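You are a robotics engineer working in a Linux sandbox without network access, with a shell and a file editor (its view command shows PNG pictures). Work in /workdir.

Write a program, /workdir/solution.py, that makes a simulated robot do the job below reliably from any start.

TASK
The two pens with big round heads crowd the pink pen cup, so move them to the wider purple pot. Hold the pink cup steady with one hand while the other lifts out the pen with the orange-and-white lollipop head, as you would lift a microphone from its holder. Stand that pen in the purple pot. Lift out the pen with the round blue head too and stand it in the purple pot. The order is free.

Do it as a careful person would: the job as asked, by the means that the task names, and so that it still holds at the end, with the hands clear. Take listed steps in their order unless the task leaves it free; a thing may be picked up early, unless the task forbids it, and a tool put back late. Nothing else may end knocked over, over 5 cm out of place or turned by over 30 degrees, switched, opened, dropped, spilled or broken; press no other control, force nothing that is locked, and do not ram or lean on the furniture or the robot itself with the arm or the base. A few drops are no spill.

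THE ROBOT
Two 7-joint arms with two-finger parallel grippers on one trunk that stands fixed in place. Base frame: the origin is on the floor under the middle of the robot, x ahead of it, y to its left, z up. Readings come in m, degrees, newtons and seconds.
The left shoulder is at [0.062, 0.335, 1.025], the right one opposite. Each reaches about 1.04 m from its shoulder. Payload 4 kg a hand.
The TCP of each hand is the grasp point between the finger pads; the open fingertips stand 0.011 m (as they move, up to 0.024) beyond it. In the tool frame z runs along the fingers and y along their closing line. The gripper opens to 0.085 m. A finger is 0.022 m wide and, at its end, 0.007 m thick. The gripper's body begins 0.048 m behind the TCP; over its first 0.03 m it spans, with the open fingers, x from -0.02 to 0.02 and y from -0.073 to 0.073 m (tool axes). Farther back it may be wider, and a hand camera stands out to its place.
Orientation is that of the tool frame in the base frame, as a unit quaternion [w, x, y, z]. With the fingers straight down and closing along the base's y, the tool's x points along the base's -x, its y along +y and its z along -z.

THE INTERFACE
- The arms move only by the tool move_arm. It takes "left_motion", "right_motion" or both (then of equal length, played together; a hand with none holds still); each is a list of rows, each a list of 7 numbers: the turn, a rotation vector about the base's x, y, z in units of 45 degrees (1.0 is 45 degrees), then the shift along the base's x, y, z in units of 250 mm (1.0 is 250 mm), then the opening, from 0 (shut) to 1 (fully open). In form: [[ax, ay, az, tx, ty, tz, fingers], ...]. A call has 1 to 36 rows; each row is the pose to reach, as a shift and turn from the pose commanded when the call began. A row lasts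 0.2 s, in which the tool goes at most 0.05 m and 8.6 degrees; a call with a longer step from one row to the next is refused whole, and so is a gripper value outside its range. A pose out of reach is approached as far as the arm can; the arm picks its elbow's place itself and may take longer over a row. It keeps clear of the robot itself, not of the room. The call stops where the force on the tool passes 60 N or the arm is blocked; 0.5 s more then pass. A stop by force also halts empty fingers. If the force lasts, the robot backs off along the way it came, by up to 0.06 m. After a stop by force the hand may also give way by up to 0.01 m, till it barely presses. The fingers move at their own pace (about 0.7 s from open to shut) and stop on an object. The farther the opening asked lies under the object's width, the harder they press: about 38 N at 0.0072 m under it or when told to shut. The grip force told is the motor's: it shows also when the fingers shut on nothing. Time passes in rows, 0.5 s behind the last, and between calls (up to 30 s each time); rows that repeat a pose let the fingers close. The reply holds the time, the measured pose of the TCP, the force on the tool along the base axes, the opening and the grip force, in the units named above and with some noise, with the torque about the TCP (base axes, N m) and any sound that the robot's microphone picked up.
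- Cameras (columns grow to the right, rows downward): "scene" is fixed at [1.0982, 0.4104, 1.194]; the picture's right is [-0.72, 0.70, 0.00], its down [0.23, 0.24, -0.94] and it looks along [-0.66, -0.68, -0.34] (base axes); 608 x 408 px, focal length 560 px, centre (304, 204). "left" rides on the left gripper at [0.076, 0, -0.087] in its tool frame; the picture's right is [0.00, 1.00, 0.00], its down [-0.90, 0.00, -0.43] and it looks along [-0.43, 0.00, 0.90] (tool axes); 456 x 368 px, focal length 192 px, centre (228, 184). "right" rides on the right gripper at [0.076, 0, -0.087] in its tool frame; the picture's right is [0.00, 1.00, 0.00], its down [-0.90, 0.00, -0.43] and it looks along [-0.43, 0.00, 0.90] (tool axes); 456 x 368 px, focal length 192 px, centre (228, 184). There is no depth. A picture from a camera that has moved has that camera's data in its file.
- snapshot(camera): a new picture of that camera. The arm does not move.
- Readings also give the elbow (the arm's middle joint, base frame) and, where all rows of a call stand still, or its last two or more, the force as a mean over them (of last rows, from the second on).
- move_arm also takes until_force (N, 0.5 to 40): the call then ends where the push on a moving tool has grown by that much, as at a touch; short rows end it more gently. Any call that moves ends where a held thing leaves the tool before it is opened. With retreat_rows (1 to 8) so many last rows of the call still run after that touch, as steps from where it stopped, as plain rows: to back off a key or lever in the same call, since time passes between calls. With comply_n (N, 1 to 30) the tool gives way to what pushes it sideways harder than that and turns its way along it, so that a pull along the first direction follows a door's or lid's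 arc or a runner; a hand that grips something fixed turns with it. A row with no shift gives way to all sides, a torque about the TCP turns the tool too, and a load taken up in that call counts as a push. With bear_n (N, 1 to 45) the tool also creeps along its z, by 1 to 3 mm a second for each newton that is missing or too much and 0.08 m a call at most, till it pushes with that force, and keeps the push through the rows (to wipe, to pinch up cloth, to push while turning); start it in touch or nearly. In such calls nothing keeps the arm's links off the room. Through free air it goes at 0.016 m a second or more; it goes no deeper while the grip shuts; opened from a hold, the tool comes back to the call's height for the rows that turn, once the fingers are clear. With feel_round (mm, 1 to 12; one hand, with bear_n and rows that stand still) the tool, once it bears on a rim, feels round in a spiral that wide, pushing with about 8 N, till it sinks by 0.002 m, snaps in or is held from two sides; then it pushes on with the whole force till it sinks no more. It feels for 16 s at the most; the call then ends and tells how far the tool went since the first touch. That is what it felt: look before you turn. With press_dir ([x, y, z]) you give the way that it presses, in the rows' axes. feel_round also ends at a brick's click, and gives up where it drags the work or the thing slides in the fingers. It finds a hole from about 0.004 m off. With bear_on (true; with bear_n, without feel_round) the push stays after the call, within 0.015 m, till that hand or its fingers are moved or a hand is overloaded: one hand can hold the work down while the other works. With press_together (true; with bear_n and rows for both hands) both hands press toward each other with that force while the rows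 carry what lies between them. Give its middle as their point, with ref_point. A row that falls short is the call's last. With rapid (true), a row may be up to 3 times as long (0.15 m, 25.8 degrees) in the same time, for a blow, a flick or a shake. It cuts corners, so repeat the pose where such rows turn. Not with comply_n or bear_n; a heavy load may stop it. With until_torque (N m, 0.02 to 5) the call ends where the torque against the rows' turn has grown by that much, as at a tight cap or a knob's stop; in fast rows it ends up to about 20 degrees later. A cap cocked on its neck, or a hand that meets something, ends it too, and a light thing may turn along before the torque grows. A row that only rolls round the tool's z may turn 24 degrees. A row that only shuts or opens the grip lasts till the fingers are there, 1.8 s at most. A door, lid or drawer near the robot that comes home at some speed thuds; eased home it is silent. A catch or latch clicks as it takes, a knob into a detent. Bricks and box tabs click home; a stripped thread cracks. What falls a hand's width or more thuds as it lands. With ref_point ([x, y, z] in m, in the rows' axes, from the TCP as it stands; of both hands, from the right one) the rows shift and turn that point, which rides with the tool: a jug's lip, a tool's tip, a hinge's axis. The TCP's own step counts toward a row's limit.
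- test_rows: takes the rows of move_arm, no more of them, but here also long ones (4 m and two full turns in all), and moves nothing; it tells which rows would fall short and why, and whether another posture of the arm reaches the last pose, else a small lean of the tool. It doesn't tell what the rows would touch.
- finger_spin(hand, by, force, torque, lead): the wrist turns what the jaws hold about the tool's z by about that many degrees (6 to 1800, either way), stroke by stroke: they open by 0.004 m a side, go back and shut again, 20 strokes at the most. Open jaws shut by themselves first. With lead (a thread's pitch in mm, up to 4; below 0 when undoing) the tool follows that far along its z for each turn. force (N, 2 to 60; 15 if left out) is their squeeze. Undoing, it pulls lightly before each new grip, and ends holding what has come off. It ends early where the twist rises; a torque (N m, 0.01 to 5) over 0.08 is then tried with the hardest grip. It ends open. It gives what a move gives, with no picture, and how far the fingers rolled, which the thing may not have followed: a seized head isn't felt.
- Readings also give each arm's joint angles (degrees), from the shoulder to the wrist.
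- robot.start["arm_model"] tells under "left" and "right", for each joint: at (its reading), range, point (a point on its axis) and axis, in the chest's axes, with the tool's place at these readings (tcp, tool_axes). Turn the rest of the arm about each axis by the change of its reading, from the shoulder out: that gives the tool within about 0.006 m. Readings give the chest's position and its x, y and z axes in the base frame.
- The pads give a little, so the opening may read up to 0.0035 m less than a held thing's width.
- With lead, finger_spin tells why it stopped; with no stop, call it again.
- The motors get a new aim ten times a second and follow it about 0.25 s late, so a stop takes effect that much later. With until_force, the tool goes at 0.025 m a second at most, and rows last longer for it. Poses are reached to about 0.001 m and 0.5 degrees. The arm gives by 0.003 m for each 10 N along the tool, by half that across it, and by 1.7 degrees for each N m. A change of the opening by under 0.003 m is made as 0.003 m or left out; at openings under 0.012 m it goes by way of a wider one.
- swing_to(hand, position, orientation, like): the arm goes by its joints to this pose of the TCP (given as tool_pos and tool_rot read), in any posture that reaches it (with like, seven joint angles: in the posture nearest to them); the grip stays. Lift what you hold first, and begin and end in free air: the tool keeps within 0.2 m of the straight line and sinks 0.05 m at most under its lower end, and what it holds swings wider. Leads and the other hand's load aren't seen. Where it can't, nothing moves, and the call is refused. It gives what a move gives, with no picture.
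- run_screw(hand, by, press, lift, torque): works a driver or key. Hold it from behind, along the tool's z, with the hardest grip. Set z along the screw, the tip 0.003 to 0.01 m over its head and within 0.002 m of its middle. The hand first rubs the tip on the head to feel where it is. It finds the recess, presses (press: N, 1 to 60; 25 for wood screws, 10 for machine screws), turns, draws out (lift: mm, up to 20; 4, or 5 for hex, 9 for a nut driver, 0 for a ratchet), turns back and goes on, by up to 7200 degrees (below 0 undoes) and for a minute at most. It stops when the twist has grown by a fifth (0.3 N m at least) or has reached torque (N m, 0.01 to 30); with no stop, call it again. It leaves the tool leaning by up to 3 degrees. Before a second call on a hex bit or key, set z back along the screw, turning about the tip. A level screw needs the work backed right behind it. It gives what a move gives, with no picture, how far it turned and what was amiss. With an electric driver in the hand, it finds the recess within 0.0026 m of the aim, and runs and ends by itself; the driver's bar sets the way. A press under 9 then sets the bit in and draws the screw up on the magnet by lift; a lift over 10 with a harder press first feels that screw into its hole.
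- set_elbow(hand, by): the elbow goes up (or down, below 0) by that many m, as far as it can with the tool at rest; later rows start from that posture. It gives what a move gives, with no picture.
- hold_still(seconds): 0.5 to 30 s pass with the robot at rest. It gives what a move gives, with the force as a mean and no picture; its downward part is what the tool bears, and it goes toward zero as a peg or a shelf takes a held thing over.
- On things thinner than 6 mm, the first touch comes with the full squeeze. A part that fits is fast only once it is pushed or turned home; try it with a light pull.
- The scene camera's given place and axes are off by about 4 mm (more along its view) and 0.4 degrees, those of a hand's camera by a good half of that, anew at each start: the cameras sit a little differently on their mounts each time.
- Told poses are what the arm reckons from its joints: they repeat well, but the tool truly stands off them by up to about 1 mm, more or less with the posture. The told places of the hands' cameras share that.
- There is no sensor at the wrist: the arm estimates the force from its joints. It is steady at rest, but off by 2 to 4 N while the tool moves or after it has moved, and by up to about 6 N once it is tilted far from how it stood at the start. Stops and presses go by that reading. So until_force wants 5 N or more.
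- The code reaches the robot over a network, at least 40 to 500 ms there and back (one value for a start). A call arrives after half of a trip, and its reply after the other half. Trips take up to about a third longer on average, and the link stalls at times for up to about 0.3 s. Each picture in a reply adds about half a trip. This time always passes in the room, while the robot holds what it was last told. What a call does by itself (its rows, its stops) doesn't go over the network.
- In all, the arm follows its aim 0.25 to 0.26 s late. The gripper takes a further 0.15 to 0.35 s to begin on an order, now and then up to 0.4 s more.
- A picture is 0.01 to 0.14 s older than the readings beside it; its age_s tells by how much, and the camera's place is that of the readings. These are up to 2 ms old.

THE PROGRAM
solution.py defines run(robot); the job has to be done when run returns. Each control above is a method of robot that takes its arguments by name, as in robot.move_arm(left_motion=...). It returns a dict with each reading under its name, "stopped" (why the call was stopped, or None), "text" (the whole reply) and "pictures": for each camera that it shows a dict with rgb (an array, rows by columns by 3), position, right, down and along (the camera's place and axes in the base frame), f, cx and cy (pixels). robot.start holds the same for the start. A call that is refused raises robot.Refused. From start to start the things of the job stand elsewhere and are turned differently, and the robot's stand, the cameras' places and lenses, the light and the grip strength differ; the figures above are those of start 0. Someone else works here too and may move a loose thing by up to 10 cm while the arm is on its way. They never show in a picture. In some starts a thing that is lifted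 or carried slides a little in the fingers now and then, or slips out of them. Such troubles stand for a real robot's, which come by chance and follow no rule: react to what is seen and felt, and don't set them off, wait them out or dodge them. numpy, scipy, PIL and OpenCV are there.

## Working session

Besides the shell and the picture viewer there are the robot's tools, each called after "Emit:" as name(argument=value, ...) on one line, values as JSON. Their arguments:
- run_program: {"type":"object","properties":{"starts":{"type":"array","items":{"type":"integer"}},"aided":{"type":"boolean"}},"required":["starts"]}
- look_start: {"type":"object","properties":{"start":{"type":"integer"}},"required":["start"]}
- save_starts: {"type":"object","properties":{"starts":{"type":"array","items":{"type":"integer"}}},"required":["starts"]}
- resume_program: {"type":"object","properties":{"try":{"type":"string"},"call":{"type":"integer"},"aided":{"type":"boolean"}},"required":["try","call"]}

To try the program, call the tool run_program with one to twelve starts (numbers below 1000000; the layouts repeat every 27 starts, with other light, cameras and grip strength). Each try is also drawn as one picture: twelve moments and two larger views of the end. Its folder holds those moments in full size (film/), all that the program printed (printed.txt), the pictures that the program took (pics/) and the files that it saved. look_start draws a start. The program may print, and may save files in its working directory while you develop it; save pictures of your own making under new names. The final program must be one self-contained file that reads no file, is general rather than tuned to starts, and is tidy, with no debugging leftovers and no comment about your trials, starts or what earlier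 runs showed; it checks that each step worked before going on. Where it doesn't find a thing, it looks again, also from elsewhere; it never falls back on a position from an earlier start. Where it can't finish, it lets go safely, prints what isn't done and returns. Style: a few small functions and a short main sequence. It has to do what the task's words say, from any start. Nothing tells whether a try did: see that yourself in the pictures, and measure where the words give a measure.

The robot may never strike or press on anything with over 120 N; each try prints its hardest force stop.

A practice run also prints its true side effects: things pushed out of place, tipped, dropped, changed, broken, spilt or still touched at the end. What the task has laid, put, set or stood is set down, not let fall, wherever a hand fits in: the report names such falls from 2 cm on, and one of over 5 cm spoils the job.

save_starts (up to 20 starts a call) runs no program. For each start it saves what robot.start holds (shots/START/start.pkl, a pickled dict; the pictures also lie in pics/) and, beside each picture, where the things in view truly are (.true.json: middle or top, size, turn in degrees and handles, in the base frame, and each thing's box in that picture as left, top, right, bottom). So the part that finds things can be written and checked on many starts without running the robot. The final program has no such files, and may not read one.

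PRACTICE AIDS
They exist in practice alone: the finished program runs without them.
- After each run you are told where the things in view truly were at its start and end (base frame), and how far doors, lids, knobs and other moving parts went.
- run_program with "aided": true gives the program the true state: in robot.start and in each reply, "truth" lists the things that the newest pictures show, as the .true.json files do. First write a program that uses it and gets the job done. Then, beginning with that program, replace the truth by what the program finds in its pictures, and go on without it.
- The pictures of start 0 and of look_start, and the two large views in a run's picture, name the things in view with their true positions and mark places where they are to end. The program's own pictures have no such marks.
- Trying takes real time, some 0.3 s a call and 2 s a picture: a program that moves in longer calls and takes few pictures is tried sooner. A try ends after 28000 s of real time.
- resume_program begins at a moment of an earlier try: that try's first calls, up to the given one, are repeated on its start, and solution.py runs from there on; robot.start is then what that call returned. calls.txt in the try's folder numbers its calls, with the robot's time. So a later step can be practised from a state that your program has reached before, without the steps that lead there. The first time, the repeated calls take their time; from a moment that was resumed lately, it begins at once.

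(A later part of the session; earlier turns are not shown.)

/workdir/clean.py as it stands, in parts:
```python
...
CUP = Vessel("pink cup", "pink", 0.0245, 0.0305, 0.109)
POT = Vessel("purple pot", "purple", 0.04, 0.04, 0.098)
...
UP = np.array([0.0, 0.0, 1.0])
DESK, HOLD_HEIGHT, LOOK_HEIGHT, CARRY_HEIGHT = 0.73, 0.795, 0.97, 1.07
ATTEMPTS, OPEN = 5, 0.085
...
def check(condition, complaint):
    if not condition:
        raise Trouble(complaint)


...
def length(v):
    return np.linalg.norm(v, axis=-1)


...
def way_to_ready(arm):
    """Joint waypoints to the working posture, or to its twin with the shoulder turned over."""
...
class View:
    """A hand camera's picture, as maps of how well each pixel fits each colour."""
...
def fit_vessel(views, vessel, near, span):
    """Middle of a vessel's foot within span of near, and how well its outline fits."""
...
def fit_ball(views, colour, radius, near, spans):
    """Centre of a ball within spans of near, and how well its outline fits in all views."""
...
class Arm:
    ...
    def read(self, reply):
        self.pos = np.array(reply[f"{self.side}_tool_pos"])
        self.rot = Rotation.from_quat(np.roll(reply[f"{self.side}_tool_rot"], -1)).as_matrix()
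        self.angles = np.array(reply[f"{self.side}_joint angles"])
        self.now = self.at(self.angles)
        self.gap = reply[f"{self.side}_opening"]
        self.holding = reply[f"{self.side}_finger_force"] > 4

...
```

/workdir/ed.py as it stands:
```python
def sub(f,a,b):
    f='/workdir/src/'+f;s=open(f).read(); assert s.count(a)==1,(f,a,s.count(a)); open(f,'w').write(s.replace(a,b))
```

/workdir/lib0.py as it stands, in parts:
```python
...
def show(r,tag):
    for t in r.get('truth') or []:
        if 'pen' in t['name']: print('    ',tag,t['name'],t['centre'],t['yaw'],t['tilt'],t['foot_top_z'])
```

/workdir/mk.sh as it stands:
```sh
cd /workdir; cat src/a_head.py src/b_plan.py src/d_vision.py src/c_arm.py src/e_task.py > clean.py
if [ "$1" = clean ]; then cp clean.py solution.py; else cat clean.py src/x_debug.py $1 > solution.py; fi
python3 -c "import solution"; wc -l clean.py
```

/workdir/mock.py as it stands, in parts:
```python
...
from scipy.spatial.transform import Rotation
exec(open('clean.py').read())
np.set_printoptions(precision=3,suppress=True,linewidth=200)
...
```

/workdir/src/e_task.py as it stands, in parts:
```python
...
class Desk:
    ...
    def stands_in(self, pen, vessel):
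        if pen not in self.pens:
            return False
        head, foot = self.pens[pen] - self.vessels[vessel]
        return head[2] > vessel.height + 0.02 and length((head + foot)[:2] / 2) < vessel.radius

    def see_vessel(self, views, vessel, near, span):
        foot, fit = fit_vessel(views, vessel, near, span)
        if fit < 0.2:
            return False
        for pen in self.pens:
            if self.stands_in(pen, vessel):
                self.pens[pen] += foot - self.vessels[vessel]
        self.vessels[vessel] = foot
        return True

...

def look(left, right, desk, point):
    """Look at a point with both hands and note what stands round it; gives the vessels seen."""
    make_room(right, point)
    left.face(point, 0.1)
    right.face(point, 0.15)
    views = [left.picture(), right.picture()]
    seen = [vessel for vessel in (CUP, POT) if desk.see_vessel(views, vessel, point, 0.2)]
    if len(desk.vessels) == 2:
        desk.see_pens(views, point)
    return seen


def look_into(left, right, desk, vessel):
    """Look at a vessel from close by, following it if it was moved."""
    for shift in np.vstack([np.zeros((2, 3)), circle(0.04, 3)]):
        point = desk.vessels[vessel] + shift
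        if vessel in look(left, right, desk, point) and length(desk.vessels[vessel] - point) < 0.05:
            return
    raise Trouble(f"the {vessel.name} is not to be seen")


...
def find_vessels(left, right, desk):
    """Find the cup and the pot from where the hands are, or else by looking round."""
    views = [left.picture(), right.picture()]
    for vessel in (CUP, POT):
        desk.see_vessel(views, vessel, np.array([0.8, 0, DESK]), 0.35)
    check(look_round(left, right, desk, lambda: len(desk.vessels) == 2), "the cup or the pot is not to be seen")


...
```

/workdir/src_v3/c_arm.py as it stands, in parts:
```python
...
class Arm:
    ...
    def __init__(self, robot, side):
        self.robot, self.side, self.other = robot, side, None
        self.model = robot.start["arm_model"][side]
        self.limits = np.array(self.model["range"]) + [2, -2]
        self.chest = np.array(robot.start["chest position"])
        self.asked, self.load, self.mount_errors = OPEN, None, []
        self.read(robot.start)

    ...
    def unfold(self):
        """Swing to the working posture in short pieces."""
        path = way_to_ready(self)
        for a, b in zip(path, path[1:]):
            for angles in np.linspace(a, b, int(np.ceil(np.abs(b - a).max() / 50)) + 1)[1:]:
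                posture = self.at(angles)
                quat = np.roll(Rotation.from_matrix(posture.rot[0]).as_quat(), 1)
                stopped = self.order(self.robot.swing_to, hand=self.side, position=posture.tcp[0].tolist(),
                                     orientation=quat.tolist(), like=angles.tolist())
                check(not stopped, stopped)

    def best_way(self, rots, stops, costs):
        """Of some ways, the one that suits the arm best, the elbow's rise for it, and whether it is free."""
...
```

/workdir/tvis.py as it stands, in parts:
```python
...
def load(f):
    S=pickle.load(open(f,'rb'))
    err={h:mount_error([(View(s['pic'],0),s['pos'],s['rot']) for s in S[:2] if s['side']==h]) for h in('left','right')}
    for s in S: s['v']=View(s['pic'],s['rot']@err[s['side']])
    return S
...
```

```bash
cd /workdir && ls runs/025_start70006/pics | grep png | tr '\n' ' '; cat runs/025_start70006/pics/$(ls runs/025_start70006/pics | grep json | sed -n 5p); cat show.py; cat tvis.py | head -60
```

```text
000_left.png 000_right.png 000_scene.png 017_left.png 018_right.png 028_left.png 029_right.png 032_left.png 033_right.png 043_left.png 064_right.png 066_right.png 074_right.png 085_left.png 086_right.png 091_left.png 092_right.png 097_left.png 098_right.png 103_left.png 104_right.png 110_left.png 111_right.png 117_left.png 118_right.png 124_left.png 125_right.png 130_left.png 131_right.png 136_left.png 137_right.png 142_left.png 144_right.png 149_left.png 150_right.png 156_left.png 157_right.png 162_left.png 163_right.png 168_left.png 169_right.png 174_left.png 175_right.png 181_left.png 182_right.png 188_left.png 189_right.png 193_left.png 194_right.png 199_left.png 200_right.png 205_left.png 206_right.png 212_left.png 213_right.png 219_left.png 220_right.png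 224_left.png 225_right.png 230_left.png 231_right.png 236_left.png 237_right.png 243_left.png 244_right.png {"position": [0.6227, -0.254, 1.1356], "right": [0.6822, -0.7311, 0.0129], "down": [-0.6596, -0.6229, -0.4206], "along": [0.3156, 0.2784, -0.9071], "f": 192.3, "cx": 228.0, "cy": 184.0, "age_s": 0.024}import pickle,sys,cv2,numpy as np
S=pickle.load(open(f'runs/{sys.argv[1]}/shots.pkl','rb'));ims=[]
for i in map(int,sys.argv[2:]):
    s=S[i];im=np.ascontiguousarray((255*(s['pic']['rgb'][...,::-1]/255)**.7).astype(np.uint8));cv2.putText(im,f"{i} {s['side']}",(5,15),0,.5,(0,255,255));ims.append(im)
    for n in('lollipop pen','blue topper pen'):
        t=s['truth'].get(n)
        if t: print(i,n[:4],t['centre'],t['tilt'],t['foot_top_z'],end=' | ')
    print()
n=2 if len(ims)in(2,4) else 3
while len(ims)%n: ims.append(0*ims[0])
cv2.imwrite('pics/show.png',np.vstack([np.hstack(ims[i:i+n]) for i in range(0,len(ims),n)]))
import glob,sys,pickle,time
exec(open('src/a_head.py').read()+open('src/d_vision.py').read())
np.set_printoptions(precision=1,suppress=True,linewidth=250,floatmode='fixed')
def load(f):
    S=pickle.load(open(f,'rb'))
    err={h:mount_error([(View(s['pic'],0),s['pos'],s['rot']) for s in S[:2] if s['side']==h]) for h in('left','right')}
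    for s in S: s['v']=View(s['pic'],s['rot']@err[s['side']])
    return S
def G(S,tag,side,k=0): 
    L=[s for s in S if s['tag']==tag and s['side'][0]==side];return L[k] if k<len(L) else None
def C(s,n): return np.array([*s['truth'][n]['centre'][:2],DESK])
def e(r,t): return '%s%.2f'%(np.round((r[0]-t)*1e3).astype(int),r[1])
if __name__=='__main__':
  for f in sorted(glob.glob('runs/009*/shots.pkl')):
    S=load(f);t0=time.time()
    V=[S[0]['v'],S[1]['v']];cup=C(S[1],'pink pen cup');pot=C(S[1],'pen pot')
    o=[f[14:16],'look',e(fit_vessel(V,CUP,[.8,0],.35),cup),e(fit_vessel(V,POT,[.8,0],.35),pot)]
    V=[G(S,'pre','r')['v'],G(S,'pre','l')['v']]
    o+=['pre',e(fit_vessel(V,CUP,cup,.12),cup),'low',e(fit_vessel([G(S,'low','r')['v']],CUP,cup,.12),cup)]
    for pen,off in zip(PENS,([-.0211,-.0268,.1556],[.0239,-.0162,.16])):
        o+=[pen.colour,e(fit_ball(V,pen.colour,pen.radius,cup+UP*.152,[.06,.06,.012]),cup+off)]
    for c,off in (('lilac',[-.0233,.012,.158]),('black',[-.0045,.024,.147])):
        o+=[c,e(fit_ball(V,c,.0048,cup+UP*.152,[.04,.04,.008],.002),cup+off)]
    print(*o,'%.1f'%(time.time()-t0))
```

View /workdir/runs/025_start70006/film.png

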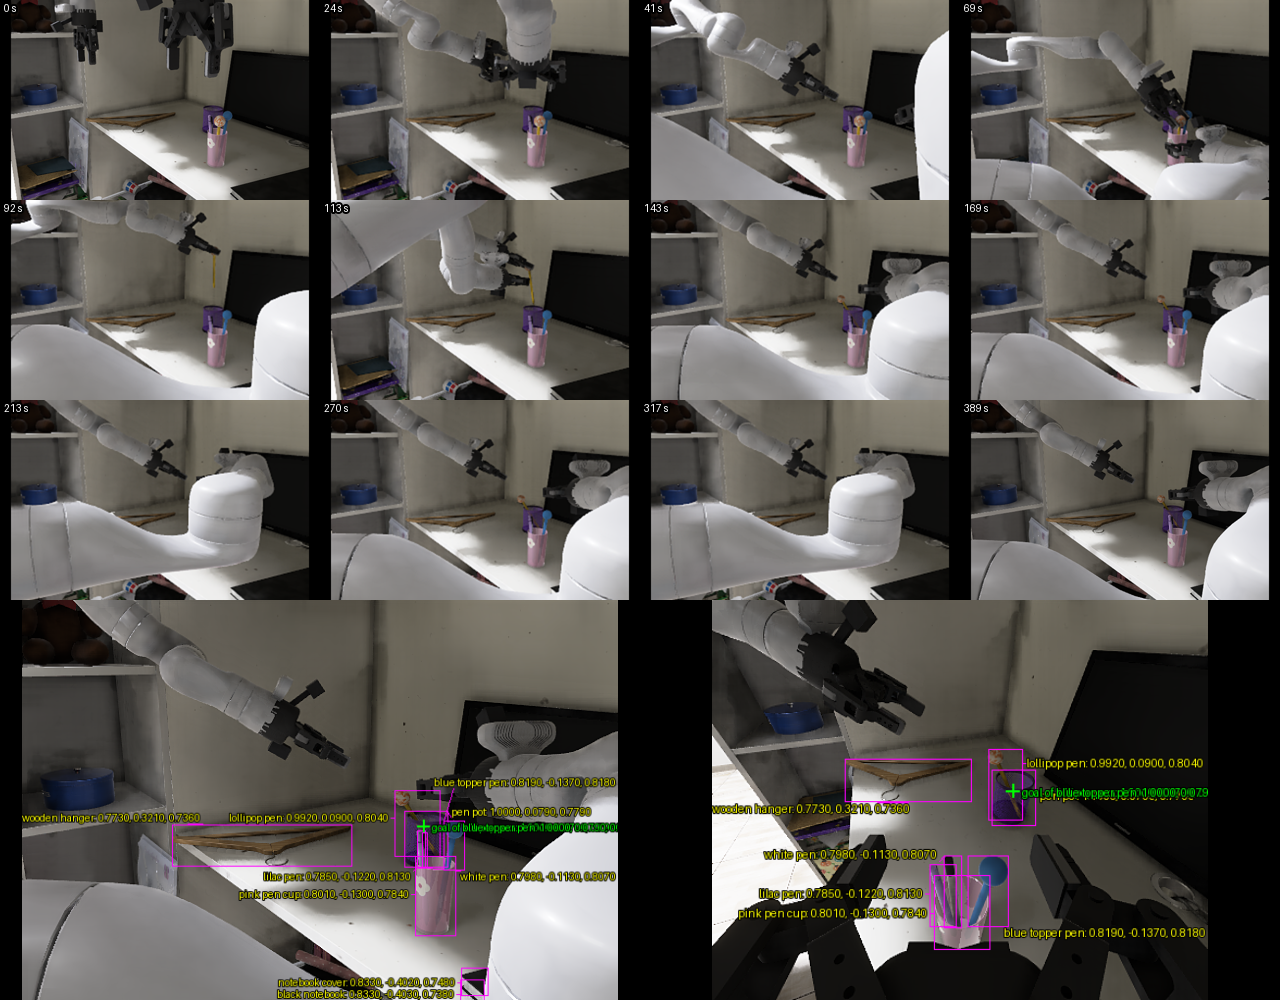

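View /workdir/runs/025_start70004/film.png

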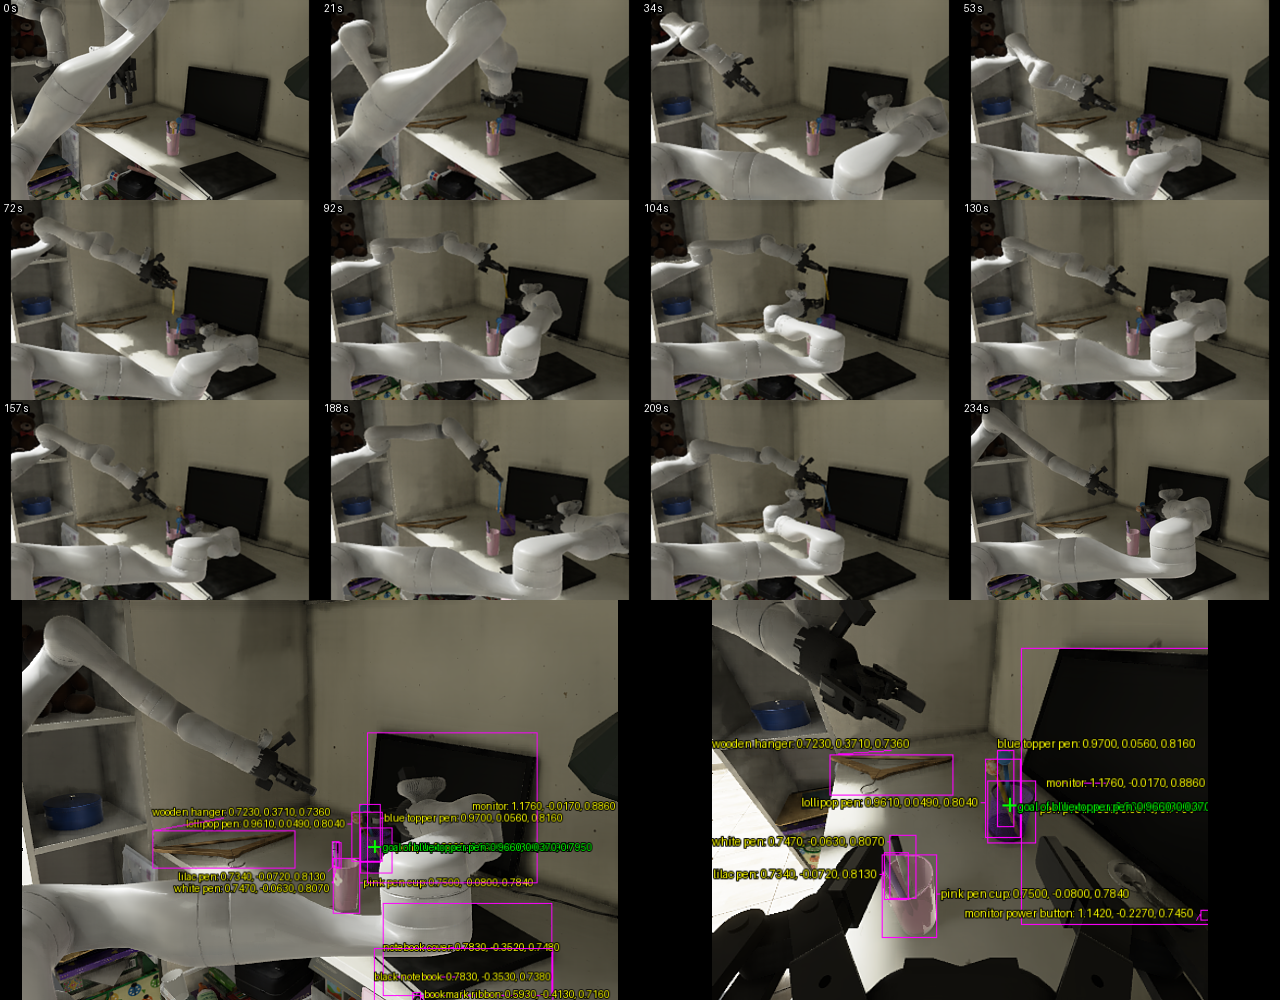

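```bash
cd /workdir && cat > rp.py <<'E'
import json,glob,sys,os
from PIL import Image
exec(open('clean.py').read())
np.set_printoptions(precision=3,suppress=True,linewidth=220)
def pic(f):
    d=json.load(open(f[:-4]+'.json'));d['rgb']=np.array(Image.open(f).convert('RGB'));return d
def V(run,n):
    f=glob.glob(f'runs/{run}/pics/{n:03d}_[lr]*.png')[0];v=View(pic(f));v.f=f;return v
def sheet(fs,out,n=3):
    ims=[]
    for f in fs:
        im=np.ascontiguousarray((255*(cv2.imread(f)/255)**.7).astype(np.uint8));cv2.putText(im,f[5:].replace('/pics/',' '),(5,15),0,.5,(0,255,255));ims.append(im)
    while len(ims)%n: ims.append(0*ims[0])
    cv2.imwrite(out,np.vstack([np.hstack(ims[i:i+n]) for i in range(0,len(ims),n)]))
E
python3 - <<'E'
exec(open('rp.py').read())
r='025_start70006'
for a,b in((85,86),(91,92),(97,98),(103,104)):
    v=[V(r,a),V(r,b)]
    print(a,[ (k.name,*fit_vessel(v,k,np.array([1.0,.079,DESK]),.2)) for k in (CUP,POT)])
sheet([V(r,n).f for n in(85,86)],'pics/show.png',2)
E
```

```text
85 [('pink cup', array([0.985, 0.07 , 0.73 ]), np.float32(0.20789398)), ('purple pot', array([0.999, 0.078, 0.73 ]), np.float32(0.64588696))]
91 [('pink cup', array([0.984, 0.07 , 0.73 ]), np.float32(0.18178415)), ('purple pot', array([0.999, 0.078, 0.73 ]), np.float32(0.6568416))]
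97 [('pink cup', array([0.985, 0.072, 0.73 ]), np.float32(0.17154498)), ('purple pot', array([0.999, 0.078, 0.73 ]), np.float32(0.6505045))]
103 [('pink cup', array([0.985, 0.072, 0.73 ]), np.float32(0.19349216)), ('purple pot', array([1.   , 0.078, 0.73 ]), np.float32(0.6293895))]
```

View /workdir/pics/show.png

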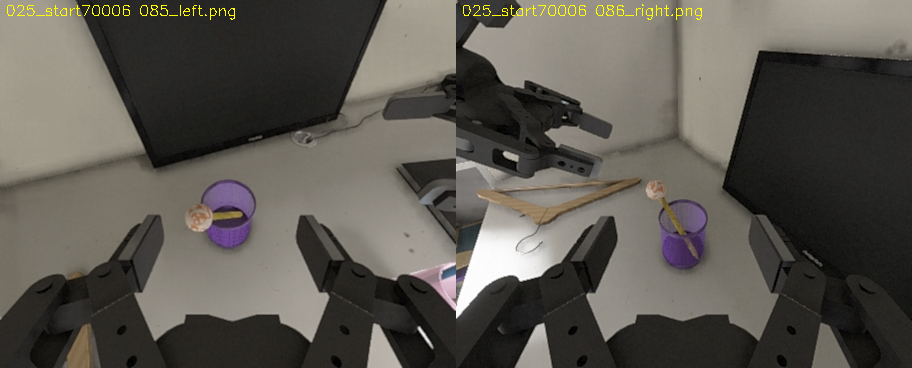

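```bash
cd /workdir && cat > fs.py <<'E'
exec(open('rp.py').read())
import pickle
out=[]
runs=sorted(glob.glob('runs/019*')+glob.glob('runs/020*')+glob.glob('runs/025*'))[int(sys.argv[1])::2]
for r in runs:
    r=r[5:];fs=sorted(glob.glob(f'runs/{r}/pics/*_[lr]*.png'))[2:];N=[(int(os.path.basename(f)[:3]),os.path.basename(f)[4]) for f in fs]
    pairs=[(a[0],b[0]) for a,b in zip(N,N[1:]) if a[1]=='l' and b[1]=='r' and b[0]==a[0]+1]
    T={}
    for a,b in pairs[:12]:
        v=[V(r,a),V(r,b)]
        for k,o in((CUP,POT),(POT,CUP)):
            wide=fit_vessel(v,k,np.array([.8,0,DESK]),.35)
            if k not in T: T[k]=wide[0]
        for k,o in((CUP,POT),(POT,CUP)):
            true=fit_vessel(v,k,T[k],.01);rival=fit_vessel(v,o,true[0],.02)[1]
            # false fits on a coarse grid of cells
            best=(0,None)
            for x in np.arange(.5,1.11,.1):
                for y in np.arange(-.3,.31,.1):
                    p,f=fit_vessel(v,k,np.array([x,y,DESK]),.048)
                    if length(p-T[k])>.06 and length(p-T[o])>.05 and f>best[0]: best=(f,p)
            out.append((r,a,k.name,true[1],length(true[0]-T[k]),rival,best[0],best[1],T[k],T[o]))
pickle.dump(out,open(f'fs{sys.argv[1]}.pkl','wb'))
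E
(OMP_NUM_THREADS=1 timeout 570 python3 fs.py 0 & OMP_NUM_THREADS=1 timeout 570 python3 fs.py 1; wait); ls fs*.pkl
```

```text
fs0.pkl
fs1.pkl
```

```bash
cd /workdir && python3 - <<'E'
import pickle,numpy as np
np.set_printoptions(precision=3,suppress=True,linewidth=220)
O=pickle.load(open('fs0.pkl','rb'))+pickle.load(open('fs1.pkl','rb'))
for n in('pink cup','purple pot'):
    L=[o for o in O if o[2]==n]
    print(n,len(L),'true',np.percentile([o[3] for o in L],[0,2,5,10,25,50,100]),'rival',np.percentile([o[5] for o in L],[50,90,99,100]),'false',np.percentile([o[6] for o in L],[50,90,99,100]))
    print(' min true-rival where true>.2',sorted((round(float(o[3]-o[5]),2),o[0],o[1]) for o in L if o[3]>.2)[:4])
    for o in sorted(L,key=lambda o:-o[6])[:8]: print('  false',o[0],o[1],'%.2f true %.2f'%(o[6],o[3]),o[7],o[8],o[9])
    for o in sorted(L,key=lambda o:o[3])[:14]: print('  weak',o[0],o[1],'%.2f err %.3f false %.2f'%(o[3],o[4],o[6]),o[8],o[9])
E
python3 - <<'E'
exec(open('/workdir/rp.py').read())
for r in ('025_start70002','025_start70005'):
    print(sorted(os.path.basename(f) for f in glob.glob(f'runs/{r}/pics/*.png')))
E
```

```text
pink cup 268 true [0.    0.062 0.105 0.188 0.398 0.488 0.658] rival [0.051 0.073 0.106 0.113] false [0.116 0.159 0.245 0.284]
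 min true-rival where true>.2 [(0.15, '020_start54018', 77), (0.15, '025_start70007', 79), (0.17, '019_start320', 174), (0.19, '019_start328', 72)]
  false 019_start323 91 0.28 true 0.42 [0.635 0.038 0.73 ] [ 0.749 -0.08   0.73 ] [0.73 0.08 0.73]
  false 019_start323 31 0.25 true 0.45 [0.616 0.014 0.73 ] [ 0.749 -0.08   0.73 ] [0.73 0.08 0.73]
  false 019_start322 89 0.25 true 0.56 [0.658 0.042 0.73 ] [ 0.798 -0.031  0.73 ] [0.833 0.13  0.73 ]
  false 019_start323 87 0.24 true 0.43 [0.651 0.028 0.73 ] [ 0.749 -0.08   0.73 ] [0.73 0.08 0.73]
  false 020_start54015 89 0.24 true 0.50 [ 0.604 -0.057  0.73 ] [ 0.749 -0.13   0.73 ] [0.693 0.019 0.73 ]
  false 020_start54015 136 0.24 true 0.31 [0.543 0.09  0.73 ] [ 0.749 -0.13   0.73 ] [0.693 0.019 0.73 ]
  false 019_start323 139 0.22 true 0.36 [0.579 0.128 0.73 ] [ 0.749 -0.08   0.73 ] [0.73 0.08 0.73]
  false 019_start323 79 0.22 true 0.34 [0.618 0.126 0.73 ] [ 0.749 -0.08   0.73 ] [0.73 0.08 0.73]
  weak 020_start54018 184 0.00 err 0.054 false 0.08 [ 0.797 -0.126  0.73 ] [0.85  0.036 0.73 ]
  weak 025_start70006 103 0.05 err 0.006 false 0.09 [ 0.798 -0.132  0.73 ] [0.997 0.075 0.73 ]
  weak 019_start319 90 0.05 err 0.014 false 0.12 [ 0.798 -0.128  0.73 ] [0.999 0.079 0.73 ]
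  weak 025_start70006 136 0.05 err 0.012 false 0.09 [ 0.798 -0.132  0.73 ] [0.997 0.075 0.73 ]
  weak 025_start70003 84 0.06 err 0.006 false 0.10 [ 0.747 -0.081  0.73 ] [0.938 0.131 0.73 ]
  weak 020_start54020 142 0.06 err 0.008 false 0.11 [ 0.747 -0.083  0.73 ] [0.957 0.035 0.73 ]
  weak 020_start54020 78 0.06 err 0.011 false 0.10 [ 0.747 -0.083  0.73 ] [0.957 0.035 0.73 ]
  weak 020_start54012 144 0.07 err 0.003 false 0.08 [ 0.749 -0.081  0.73 ] [0.976 0.09  0.73 ]
  weak 020_start54016 132 0.07 err 0.030 false 0.08 [ 0.797 -0.077  0.73 ] [0.985 0.038 0.73 ]
  weak 020_start54007 146 0.07 err 0.024 false 0.07 [ 0.749 -0.078  0.73 ] [0.954 0.062 0.73 ]
  weak 019_start319 159 0.08 err 0.005 false 0.09 [ 0.798 -0.128  0.73 ] [0.999 0.079 0.73 ]
  weak 020_start54007 83 0.09 err 0.022 false 0.07 [ 0.749 -0.078  0.73 ] [0.954 0.062 0.73 ]
  weak 020_start54016 206 0.10 err 0.010 false 0.13 [ 0.797 -0.077  0.73 ] [0.985 0.038 0.73 ]
  weak 025_start70006 85 0.10 err 0.019 false 0.11 [ 0.798 -0.132  0.73 ] [0.997 0.075 0.73 ]
purple pot 268 true [0.173 0.266 0.29  0.333 0.418 0.551 0.806] rival [0.173 0.223 0.274 0.305] false [0.08  0.114 0.166 0.188]
 min true-rival where true>.2 [(0.03, '020_start54013', 87), (0.06, '020_start54013', 24), (0.08, '020_start54013', 28), (0.09, '019_start320', 103)]
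  false 019_start330 131 0.19 true 0.40 [ 0.803 -0.014  0.73 ] [ 0.739 -0.021  0.73 ] [ 0.799 -0.131  0.73 ]
  false 019_start323 79 0.17 true 0.63 [0.593 0.125 0.73 ] [0.73 0.08 0.73] [ 0.749 -0.08   0.73 ]
  false 020_start54015 136 0.17 true 0.47 [0.545 0.049 0.73 ] [0.693 0.019 0.73 ] [ 0.749 -0.13   0.73 ]
  false 020_start54015 80 0.16 true 0.49 [0.559 0.054 0.73 ] [0.693 0.019 0.73 ] [ 0.749 -0.13   0.73 ]
  false 025_start70003 100 0.16 true 0.57 [0.906 0.058 0.73 ] [0.938 0.131 0.73 ] [ 0.747 -0.081  0.73 ]
  false 019_start323 91 0.14 true 0.34 [0.736 0.176 0.73 ] [0.73 0.08 0.73] [ 0.749 -0.08   0.73 ]
  false 019_start320 128 0.14 true 0.46 [0.77  0.056 0.73 ] [0.794 0.118 0.73 ] [ 0.75 -0.08  0.73]
  false 019_start323 139 0.14 true 0.58 [0.561 0.126 0.73 ] [0.73 0.08 0.73] [ 0.749 -0.08   0.73 ]
  weak 020_start54009 31 0.17 err 0.003 false 0.07 [0.616 0.063 0.73 ] [ 0.701 -0.133  0.73 ]
  weak 019_start323 31 0.23 err 0.002 false 0.11 [0.73 0.08 0.73] [ 0.749 -0.08   0.73 ]
  weak 025_start70010 88 0.23 err 0.003 false 0.07 [0.729 0.08  0.73 ] [ 0.749 -0.08   0.73 ]
  weak 025_start70010 26 0.26 err 0.003 false 0.07 [0.729 0.08  0.73 ] [ 0.749 -0.08   0.73 ]
  weak 020_start54009 27 0.26 err 0.004 false 0.07 [0.616 0.063 0.73 ] [ 0.701 -0.133  0.73 ]
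  weak 020_start54013 83 0.27 err 0.003 false 0.06 [0.692 0.03  0.73 ] [ 0.798 -0.03   0.73 ]
  weak 020_start54009 92 0.27 err 0.004 false 0.10 [0.616 0.063 0.73 ] [ 0.701 -0.133  0.73 ]
  weak 025_start70010 84 0.27 err 0.002 false 0.07 [0.729 0.08  0.73 ] [ 0.749 -0.08   0.73 ]
  weak 020_start54015 89 0.27 err 0.003 false 0.11 [0.693 0.019 0.73 ] [ 0.749 -0.13   0.73 ]
  weak 020_start54009 95 0.28 err 0.003 false 0.14 [0.616 0.063 0.73 ] [ 0.701 -0.133  0.73 ]
  weak 020_start54008 28 0.28 err 0.001 false 0.08 [0.743 0.087 0.73 ] [ 0.746 -0.082  0.73 ]
  weak 020_start54018 121 0.28 err 0.002 false 0.06 [0.85  0.036 0.73 ] [ 0.797 -0.126  0.73 ]
  weak 020_start54013 87 0.29 err 0.005 false 0.09 [0.692 0.03  0.73 ] [ 0.798 -0.03   0.73 ]
  weak 020_start54018 184 0.29 err 0.001 false 0.05 [0.85  0.036 0.73 ] [ 0.797 -0.126  0.73 ]
['000_left.png', '000_right.png', '000_scene.png', '016_left.png', '017_right.png', '027_left.png', '028_right.png', '031_left.png', '032_right.png', '041_left.png', '060_right.png', '064_right.png', '069_right.png', '082_left.png', '083_right.png', '090_left.png', '091_right.png', '094_left.png', '095_right.png', '103_left.png', '117_left.png', '118_right.png', '120_left.png', '121_right.png', '130_left.png', '145_right.png', '148_right.png', '151_right.png', '163_left.png', '164_right.png']
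['000_left.png', '000_right.png', '000_scene.png', '017_left.png', '018_right.png', '026_left.png', '027_right.png', '030_left.png', '031_right.png', '040_left.png', '058_right.png', '061_right.png', '066_right.png', '077_left.png', '078_right.png', '087_left.png', '088_right.png', '090_left.png', '091_right.png', '100_left.png', '115_left.png', '116_right.png', '118_left.png', '119_right.png', '128_left.png', '142_right.png', '144_right.png', '148_right.png', '159_left.png', '160_right.png']
```

```bash
cd /workdir && python3 - <<'E'
exec(open('/workdir/rp.py').read())
import pickle
O=pickle.load(open('fs0.pkl','rb'))+pickle.load(open('fs1.pkl','rb'))
first={}
for o in O: first.setdefault((o[0],o[2]),[]).append(o)
for i,name in enumerate(('start view','cup look','before hold')):
  for n in('pink cup','purple pot'):
    L=[v[i] for k,v in first.items() if k[1]==n]
    print(name,n,'true',np.percentile([o[3] for o in L],[0,10,50]),'rival',max(o[5] for o in L),'false',max(o[6] for o in L))
for r,c,prs in (('025_start70002',[.803,-.13,DESK],((27,28),(90,91),(94,95),(117,118))),('025_start70005',[.751,-.08,DESK],((26,27),(87,88),(90,91),(115,116)))):
    for a,b in prs:
        v=[V(r,a),V(r,b)];h,f=fit_ball(v,'blue',.014,np.array(c)+.09*UP,[.2,.2,.08]);print(r,a,h-c,f)
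r='025_start70002';q='025_start70005'
sheet([V(r,n).f for n in(91,103,118)]+[V(q,n).f for n in(88,100,116)],'pics/show.png',3)
E
```

```text
start view pink cup true [0.337 0.39  0.479] rival 0.09129051 false 0.15852234
start view purple pot true [0.385 0.49  0.64 ] rival 0.22500308 false 0.087695144
cup look pink cup true [0.353 0.427 0.505] rival 0.10988135 false 0.19926888
cup look purple pot true [0.261 0.307 0.455] rival 0.2960467 false 0.11631618
before hold pink cup true [0.261 0.436 0.558] rival 0.11283388 false 0.2491539
before hold purple pot true [0.173 0.294 0.461] rival 0.26103368 false 0.12599522
025_start70002 27 [ 0.022 -0.018  0.156] 0.48510289192199707
025_start70002 90 [ 0.028 -0.011  0.157] 0.45403915643692017
025_start70002 94 [ 0.027 -0.011  0.156] 0.5790367722511292
025_start70002 117 [ 0.038 -0.008  0.147] 0.4533599615097046
025_start70005 26 [ 0.02  -0.015  0.158] 0.6223670244216919
025_start70005 87 [ 0.026 -0.008  0.158] 0.623751163482666
025_start70005 90 [ 0.027 -0.008  0.157] 0.6744199991226196
025_start70005 115 [ 0.036 -0.007  0.148] 0.650126039981842
```

View /workdir/pics/show.png

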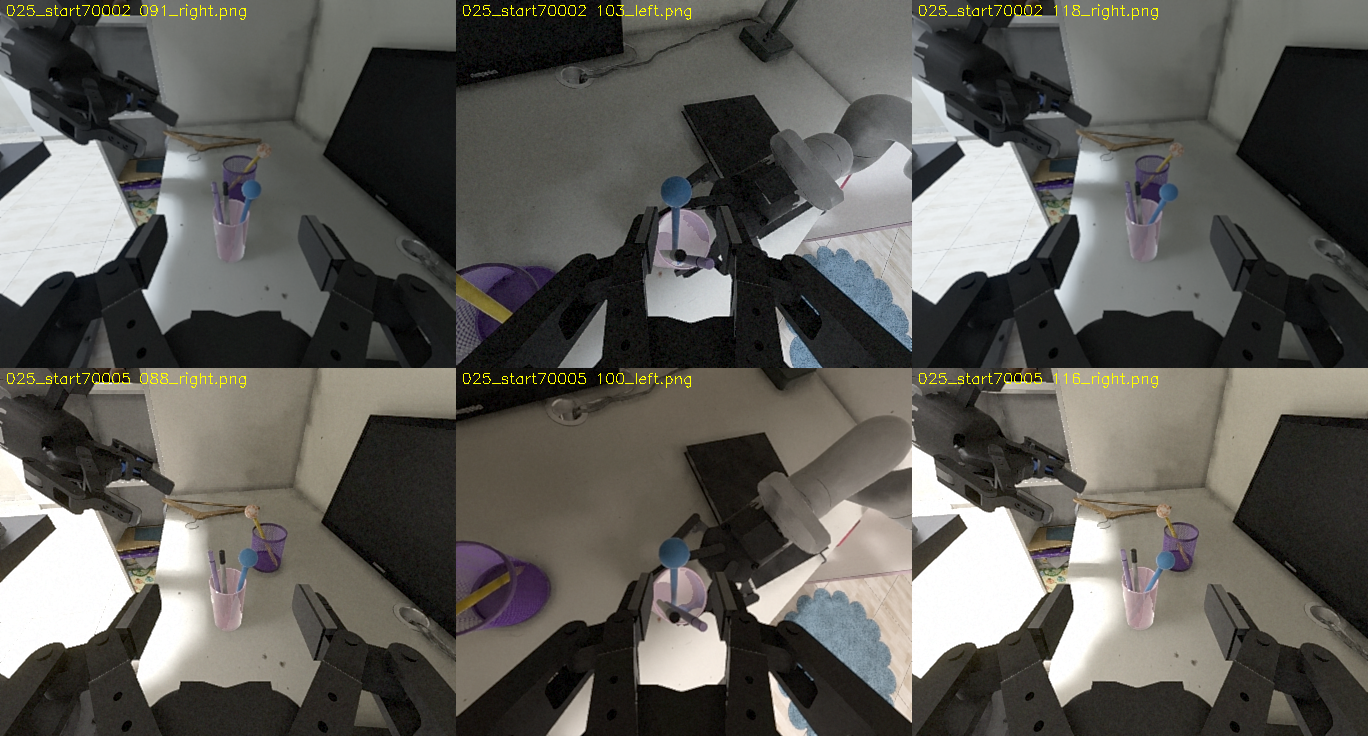

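```bash
cd /workdir && cp -r src src_v4 && python3 - <<'E'
from ed import sub
f='e_task.py'
sub(f,'''        if pen not in self.pens:
            return False
        head, foot = self.pens[pen] - ''','''        if pen not in self.pens or vessel not in self.vessels:
            return False
        head, foot = self.pens[pen] - ''')
sub(f,'''        if fit < 0.2:
            return False
        for pen in self.pens:''','''        is_the_pot = vessel == CUP and POT in self.vessels and length(foot - self.vessels[POT]) < POT.radius
        if fit < 0.2 or is_the_pot:  # purple can pass for pink
            return False
        for pen in self.pens:''')
sub(f,'''def look(left, right, desk, point):
    """Look at a point with both hands and note what stands round it; gives the vessels seen."""
''','''def look(left, right, desk, point, for_cup=False):
    """Look at a point with both hands and note what stands round it; gives the vessels seen."""
''')
sub(f,'''    seen = [vessel for vessel in (CUP, POT) if desk.see_vessel(views, vessel, point, 0.2)]
''','''    sought = (POT, CUP) if for_cup or CUP not in desk.vessels else (POT,)  # the pale cup needs a direct look
    seen = [vessel for vessel in sought if desk.see_vessel(views, vessel, point, 0.2)]
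''')
sub(f,'''    """Look at a vessel from close by, following it if it was moved."""''','''    """Look at a vessel from close by, following it if it was moved, and forgetting its place if it is gone."""''')
sub(f,'''        if vessel in look(left, right, desk, point) and length(desk.vessels[vessel] - point) < 0.05:
            return
''','''        if vessel in look(left, right, desk, point, vessel == CUP) and length(desk.vessels[vessel] - point) < 0.05:
            return
    del desk.vessels[vessel]
''')
sub(f,'''    for vessel in (CUP, POT):
        desk.see_vessel(views, vessel, np.array''','''    for vessel in (POT, CUP):
        desk.see_vessel(views, vessel, np.array''')
E
sh mk.sh
cat > src/x_lose.py <<'E'

_look_into, _count = look_into, []
def look_into(left, right, desk, vessel):
    _count.append(vessel)
    if len(_count) == 3:
        desk.vessels[CUP] = desk.vessels[CUP] + [0.05, 0.33, 0]
    if len(_count) == 5 and vessel == POT:
        desk.vessels[POT] = np.array([0.8, -0.3, DESK])
    return _look_into(left, right, desk, vessel)
E
sh mk.sh src/x_lose.py
```

```text
803 clean.py
803 clean.py
```

Emit:
run_program(starts=[70006,70010], aided=true)

```text
start 70006: the program ran to its end; ended at 261 s after 125 calls; force stops 0; side effects: none; picture: runs/026_start70006/film.png
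truly, at the start (base frame, m): pink pen cup middle [0.8, -0.13, 0.784], turned -90.0 degrees; lollipop pen middle [0.79, -0.143, 0.817], turned -93.0 degrees; pen pot middle [1.0, 0.079, 0.779], turned -98.0 degrees; blue topper pen middle [0.815, -0.141, 0.818], turned -91.0 degrees; bookmark ribbon middle [0.643, -0.463, 0.716]; lilac pen middle [0.784, -0.122, 0.813], turned -90.0 degrees
truly, at the end (base frame, m): pink pen cup middle [0.801, -0.13, 0.784], turned -91.0 degrees; lollipop pen middle [0.992, 0.09, 0.804], turned -165.0 degrees; pen pot middle [1.0, 0.079, 0.779], turned -97.0 degrees; blue topper pen middle [0.816, -0.141, 0.818], turned -94.0 degrees; lilac pen middle [0.785, -0.122, 0.813], turned -92.0 degrees; white pen middle [0.798, -0.113, 0.807], turned -87.0 degrees; wooden hanger middle [0.773, 0.321, 0.736], turned 157.0 degrees; notebook cover middle [0.833, -0.402, 0.748], turned to -0.0 degrees (shut 0.0, open 182.0); black notebook middle [0.833, -0.403, 0.738], turned -103.0 degrees
truly, parts that move: notebook cover turns from 0 (shut) to 182 (open) degrees: -0 at the start, -0 to -0 on the way, -0 at the end; shoe box lid turns from 0 (shut) to 100 (open) degrees: 31.4 at the start, 31.4 to 31.4 on the way, 31.4 at the end; monitor power button slides from 0 (shut) to 2 (open) mm: -0 at the start, -0 to -0 on the way, -0 at the end
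Trouble: the pink cup is not to be seen
Trouble: no free way for the left arm
Trouble: no free way for the left arm
Trouble: no free way for the left arm
Trouble: no free way for the left arm
Trouble: no free way for the left arm
Trouble: no free way for the left arm
Trouble: no free way for the left arm
Trouble: no free way for the left arm
Not done: the blue pen does not stand in the purple pot.
END [('loll', 35, [-8, 11, 25]), ('blue', 7, [-184, -220, 39])]

start 70010: the program ran to its end; ended at 369 s after 185 calls; force stops 0; side effects: none; picture: runs/026_start70010/film.png
truly, at the start (base frame, m): pink pen cup middle [0.75, -0.08, 0.784], turned -90.0 degrees; lollipop pen middle [0.74, -0.093, 0.817], turned -93.0 degrees; pen pot middle [0.729, 0.082, 0.779], turned -14.0 degrees; blue topper pen middle [0.765, -0.091, 0.818], turned -91.0 degrees; lilac pen middle [0.734, -0.072, 0.813], turned -90.0 degrees; white pen middle [0.747, -0.063, 0.807], turned -90.0 degrees; bookmark ribbon middle [0.593, -0.413, 0.716]; wooden hanger middle [0.723, 0.371, 0.736], turned 158.0 degrees; notebook cover middle [0.783, -0.352, 0.748], turned to -0.0 degrees (shut 0.0, open 182.0); black notebook middle [0.783, -0.352, 0.738], turned -103.0 degrees
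truly, at the end (base frame, m): pink pen cup middle [0.751, -0.08, 0.784], turned -90.0 degrees; lollipop pen middle [0.743, 0.084, 0.804], turned 8.0 degrees; pen pot middle [0.729, 0.082, 0.779], turned -14.0 degrees; blue topper pen middle [0.714, 0.08, 0.804], turned -29.0 degrees; bookmark ribbon middle [0.593, -0.413, 0.716]; lilac pen middle [0.735, -0.071, 0.813], turned -91.0 degrees; notebook cover middle [0.783, -0.352, 0.748], turned to -0.0 degrees (shut 0.0, open 182.0); white pen middle [0.748, -0.062, 0.807], turned -87.0 degrees; black notebook middle [0.783, -0.352, 0.738], turned -103.0 degrees
truly, parts that move: notebook cover turns from 0 (shut) to 182 (open) degrees: -0 at the start, -0 to -0 on the way, -0 at the end; monitor power button slides from 0 (shut) to 2 (open) mm: -0 at the start, -0 to -0 on the way, -0 at the end; top pink drawer slides from 0 (shut) to 360 (open) mm: 0 at the start, 0 to 0 on the way, 0 at the end; lamp post turns from 0 (shut) to 80 (open) degrees: 0 at the start, 0 to 0 on the way, 0 at the end
Trouble: the pink cup is not to be seen
Trouble: the purple pot is not to be seen
Trouble: no free way for the right arm
Trouble: no free way for the right arm
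Trouble: no free way for the right arm
Trouble: no free way for the right arm
Trouble: no free way for the right arm
Trouble: no free way for the right arm
Not done: the lollipop pen does not stand in the purple pot.
Not done: the blue pen does not stand in the purple pot.
END [('loll', 35, [14, 2, 25]), ('blue', 35, [-15, -2, 25])]
```

```bash
cd /workdir && python3 - <<'E'
from ed import sub
sub('c_arm.py','''        self.asked, self.load, self.mount_errors = OPEN, None, []
''','''        self.asked, self.load, self.mount_errors, self.unfolded = OPEN, None, [], False
''')
sub('c_arm.py','''        """Swing to the working posture in short pieces."""
        path = way_to_ready(self)
''','''        """Swing from the first posture to the working posture, in short pieces."""
        path = [] if self.unfolded else way_to_ready(self)
''')
sub('c_arm.py','''                check(not stopped, stopped)
''','''                check(not stopped, stopped)
        self.unfolded = True
''')
sub('e_task.py','''    for vessel in (POT, CUP):
        desk.see_vessel(views, vessel, np.array([0.8, 0, DESK]), 0.35)
''','''    for vessel in (POT, CUP):
        if vessel not in desk.vessels:
            desk.see_vessel(views, vessel, np.array([0.8, 0, DESK]), 0.35)
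''')
E
sh mk.sh src/x_lose.py
```

```text
805 clean.py
```

Emit:
run_program(starts=[70006,70010], aided=true)

```text
start 70006: the program ran to its end; ended at 448 s after 229 calls; force stops 0; side effects: none; picture: runs/027_start70006/film.png
truly, at the start (base frame, m): pink pen cup middle [0.8, -0.13, 0.784], turned -90.0 degrees; lollipop pen middle [0.79, -0.143, 0.817], turned -93.0 degrees; pen pot middle [1.0, 0.079, 0.779], turned -98.0 degrees; blue topper pen middle [0.815, -0.141, 0.818], turned -91.0 degrees; bookmark ribbon middle [0.643, -0.463, 0.716]; lilac pen middle [0.784, -0.122, 0.813], turned -90.0 degrees
truly, at the end (base frame, m): pink pen cup middle [0.803, -0.13, 0.784], turned -92.0 degrees; lollipop pen middle [0.99, 0.088, 0.804], turned -89.0 degrees; pen pot middle [1.0, 0.079, 0.779], turned -97.0 degrees; blue topper pen middle [1.009, 0.096, 0.806], turned -47.0 degrees; white pen middle [0.8, -0.113, 0.807], turned -91.0 degrees; lilac pen middle [0.788, -0.121, 0.813], turned -92.0 degrees; wooden hanger middle [0.773, 0.321, 0.736], turned 157.0 degrees; notebook cover middle [0.833, -0.402, 0.748], turned to -0.0 degrees (shut 0.0, open 182.0); black notebook middle [0.833, -0.403, 0.738], turned -103.0 degrees; monitor middle [1.226, -0.067, 0.886], turned -89.0 degrees
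truly, parts that move: notebook cover turns from 0 (shut) to 182 (open) degrees: -0 at the start, -0 to -0 on the way, -0 at the end; shoe box lid turns from 0 (shut) to 100 (open) degrees: 31.4 at the start, 31.4 to 31.4 on the way, 31.4 at the end; monitor power button slides from 0 (shut) to 2 (open) mm: -0 at the start, -0 to -0 on the way, -0 at the end; top pink drawer slides from 0 (shut) to 360 (open) mm: 0 at the start, 0 to 0 on the way, 0 at the end; lamp shade turns from 0 (shut) to -33 (open) degrees: -0 at the start, -0 to -0 on the way, -0 at the end
Trouble: the pink cup is not to be seen
Trouble: the purple pot is not to be seen
END [('loll', 35, [-10, 9, 25]), ('blue', 33, [9, 17, 27])]

start 70010: the program ran to its end; ended at 354 s after 191 calls; force stops 0; side effects: none; picture: runs/027_start70010/film.png
truly, at the start (base frame, m): pink pen cup middle [0.75, -0.08, 0.784], turned -90.0 degrees; lollipop pen middle [0.74, -0.093, 0.817], turned -93.0 degrees; pen pot middle [0.729, 0.082, 0.779], turned -14.0 degrees; blue topper pen middle [0.765, -0.091, 0.818], turned -91.0 degrees; lilac pen middle [0.734, -0.072, 0.813], turned -90.0 degrees; white pen middle [0.747, -0.063, 0.807], turned -90.0 degrees; bookmark ribbon middle [0.593, -0.413, 0.716]; wooden hanger middle [0.723, 0.371, 0.736], turned 158.0 degrees; notebook cover middle [0.783, -0.352, 0.748], turned to -0.0 degrees (shut 0.0, open 182.0); black notebook middle [0.783, -0.352, 0.738], turned -103.0 degrees
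truly, at the end (base frame, m): pink pen cup middle [0.75, -0.08, 0.784], turned -90.0 degrees; lollipop pen middle [0.743, 0.083, 0.804], turned -66.0 degrees; pen pot middle [0.729, 0.082, 0.779], turned -14.0 degrees; blue topper pen middle [0.716, 0.076, 0.804], turned -24.0 degrees; lilac pen middle [0.734, -0.071, 0.813], turned -91.0 degrees; white pen middle [0.747, -0.062, 0.807], turned -86.0 degrees; notebook cover middle [0.783, -0.352, 0.748], turned to -0.0 degrees (shut 0.0, open 182.0); black notebook middle [0.783, -0.352, 0.738], turned -103.0 degrees; wooden hanger middle [0.723, 0.371, 0.736], turned 158.0 degrees
truly, parts that move: notebook cover turns from 0 (shut) to 182 (open) degrees: -0 at the start, -0 to -0 on the way, -0 at the end; monitor power button slides from 0 (shut) to 2 (open) mm: -0 at the start, -0 to -0 on the way, -0 at the end; top pink drawer slides from 0 (shut) to 360 (open) mm: 0 at the start, 0 to 0 on the way, 0 at the end; lamp post turns from 0 (shut) to 80 (open) degrees: 0 at the start, 0 to 0 on the way, 0 at the end
Trouble: the pink cup is not to be seen
Trouble: the purple pot is not to be seen
END [('loll', 35, [14, 1, 25]), ('blue', 35, [-13, -6, 25])]
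```

```bash
cd /workdir && sh mk.sh clean && cp solution.py final_v2.py && rm -rf src_v5 && cp -r src src_v5 && awk 'length>120' solution.py | wc -l
```

```text
805 clean.py
0
```

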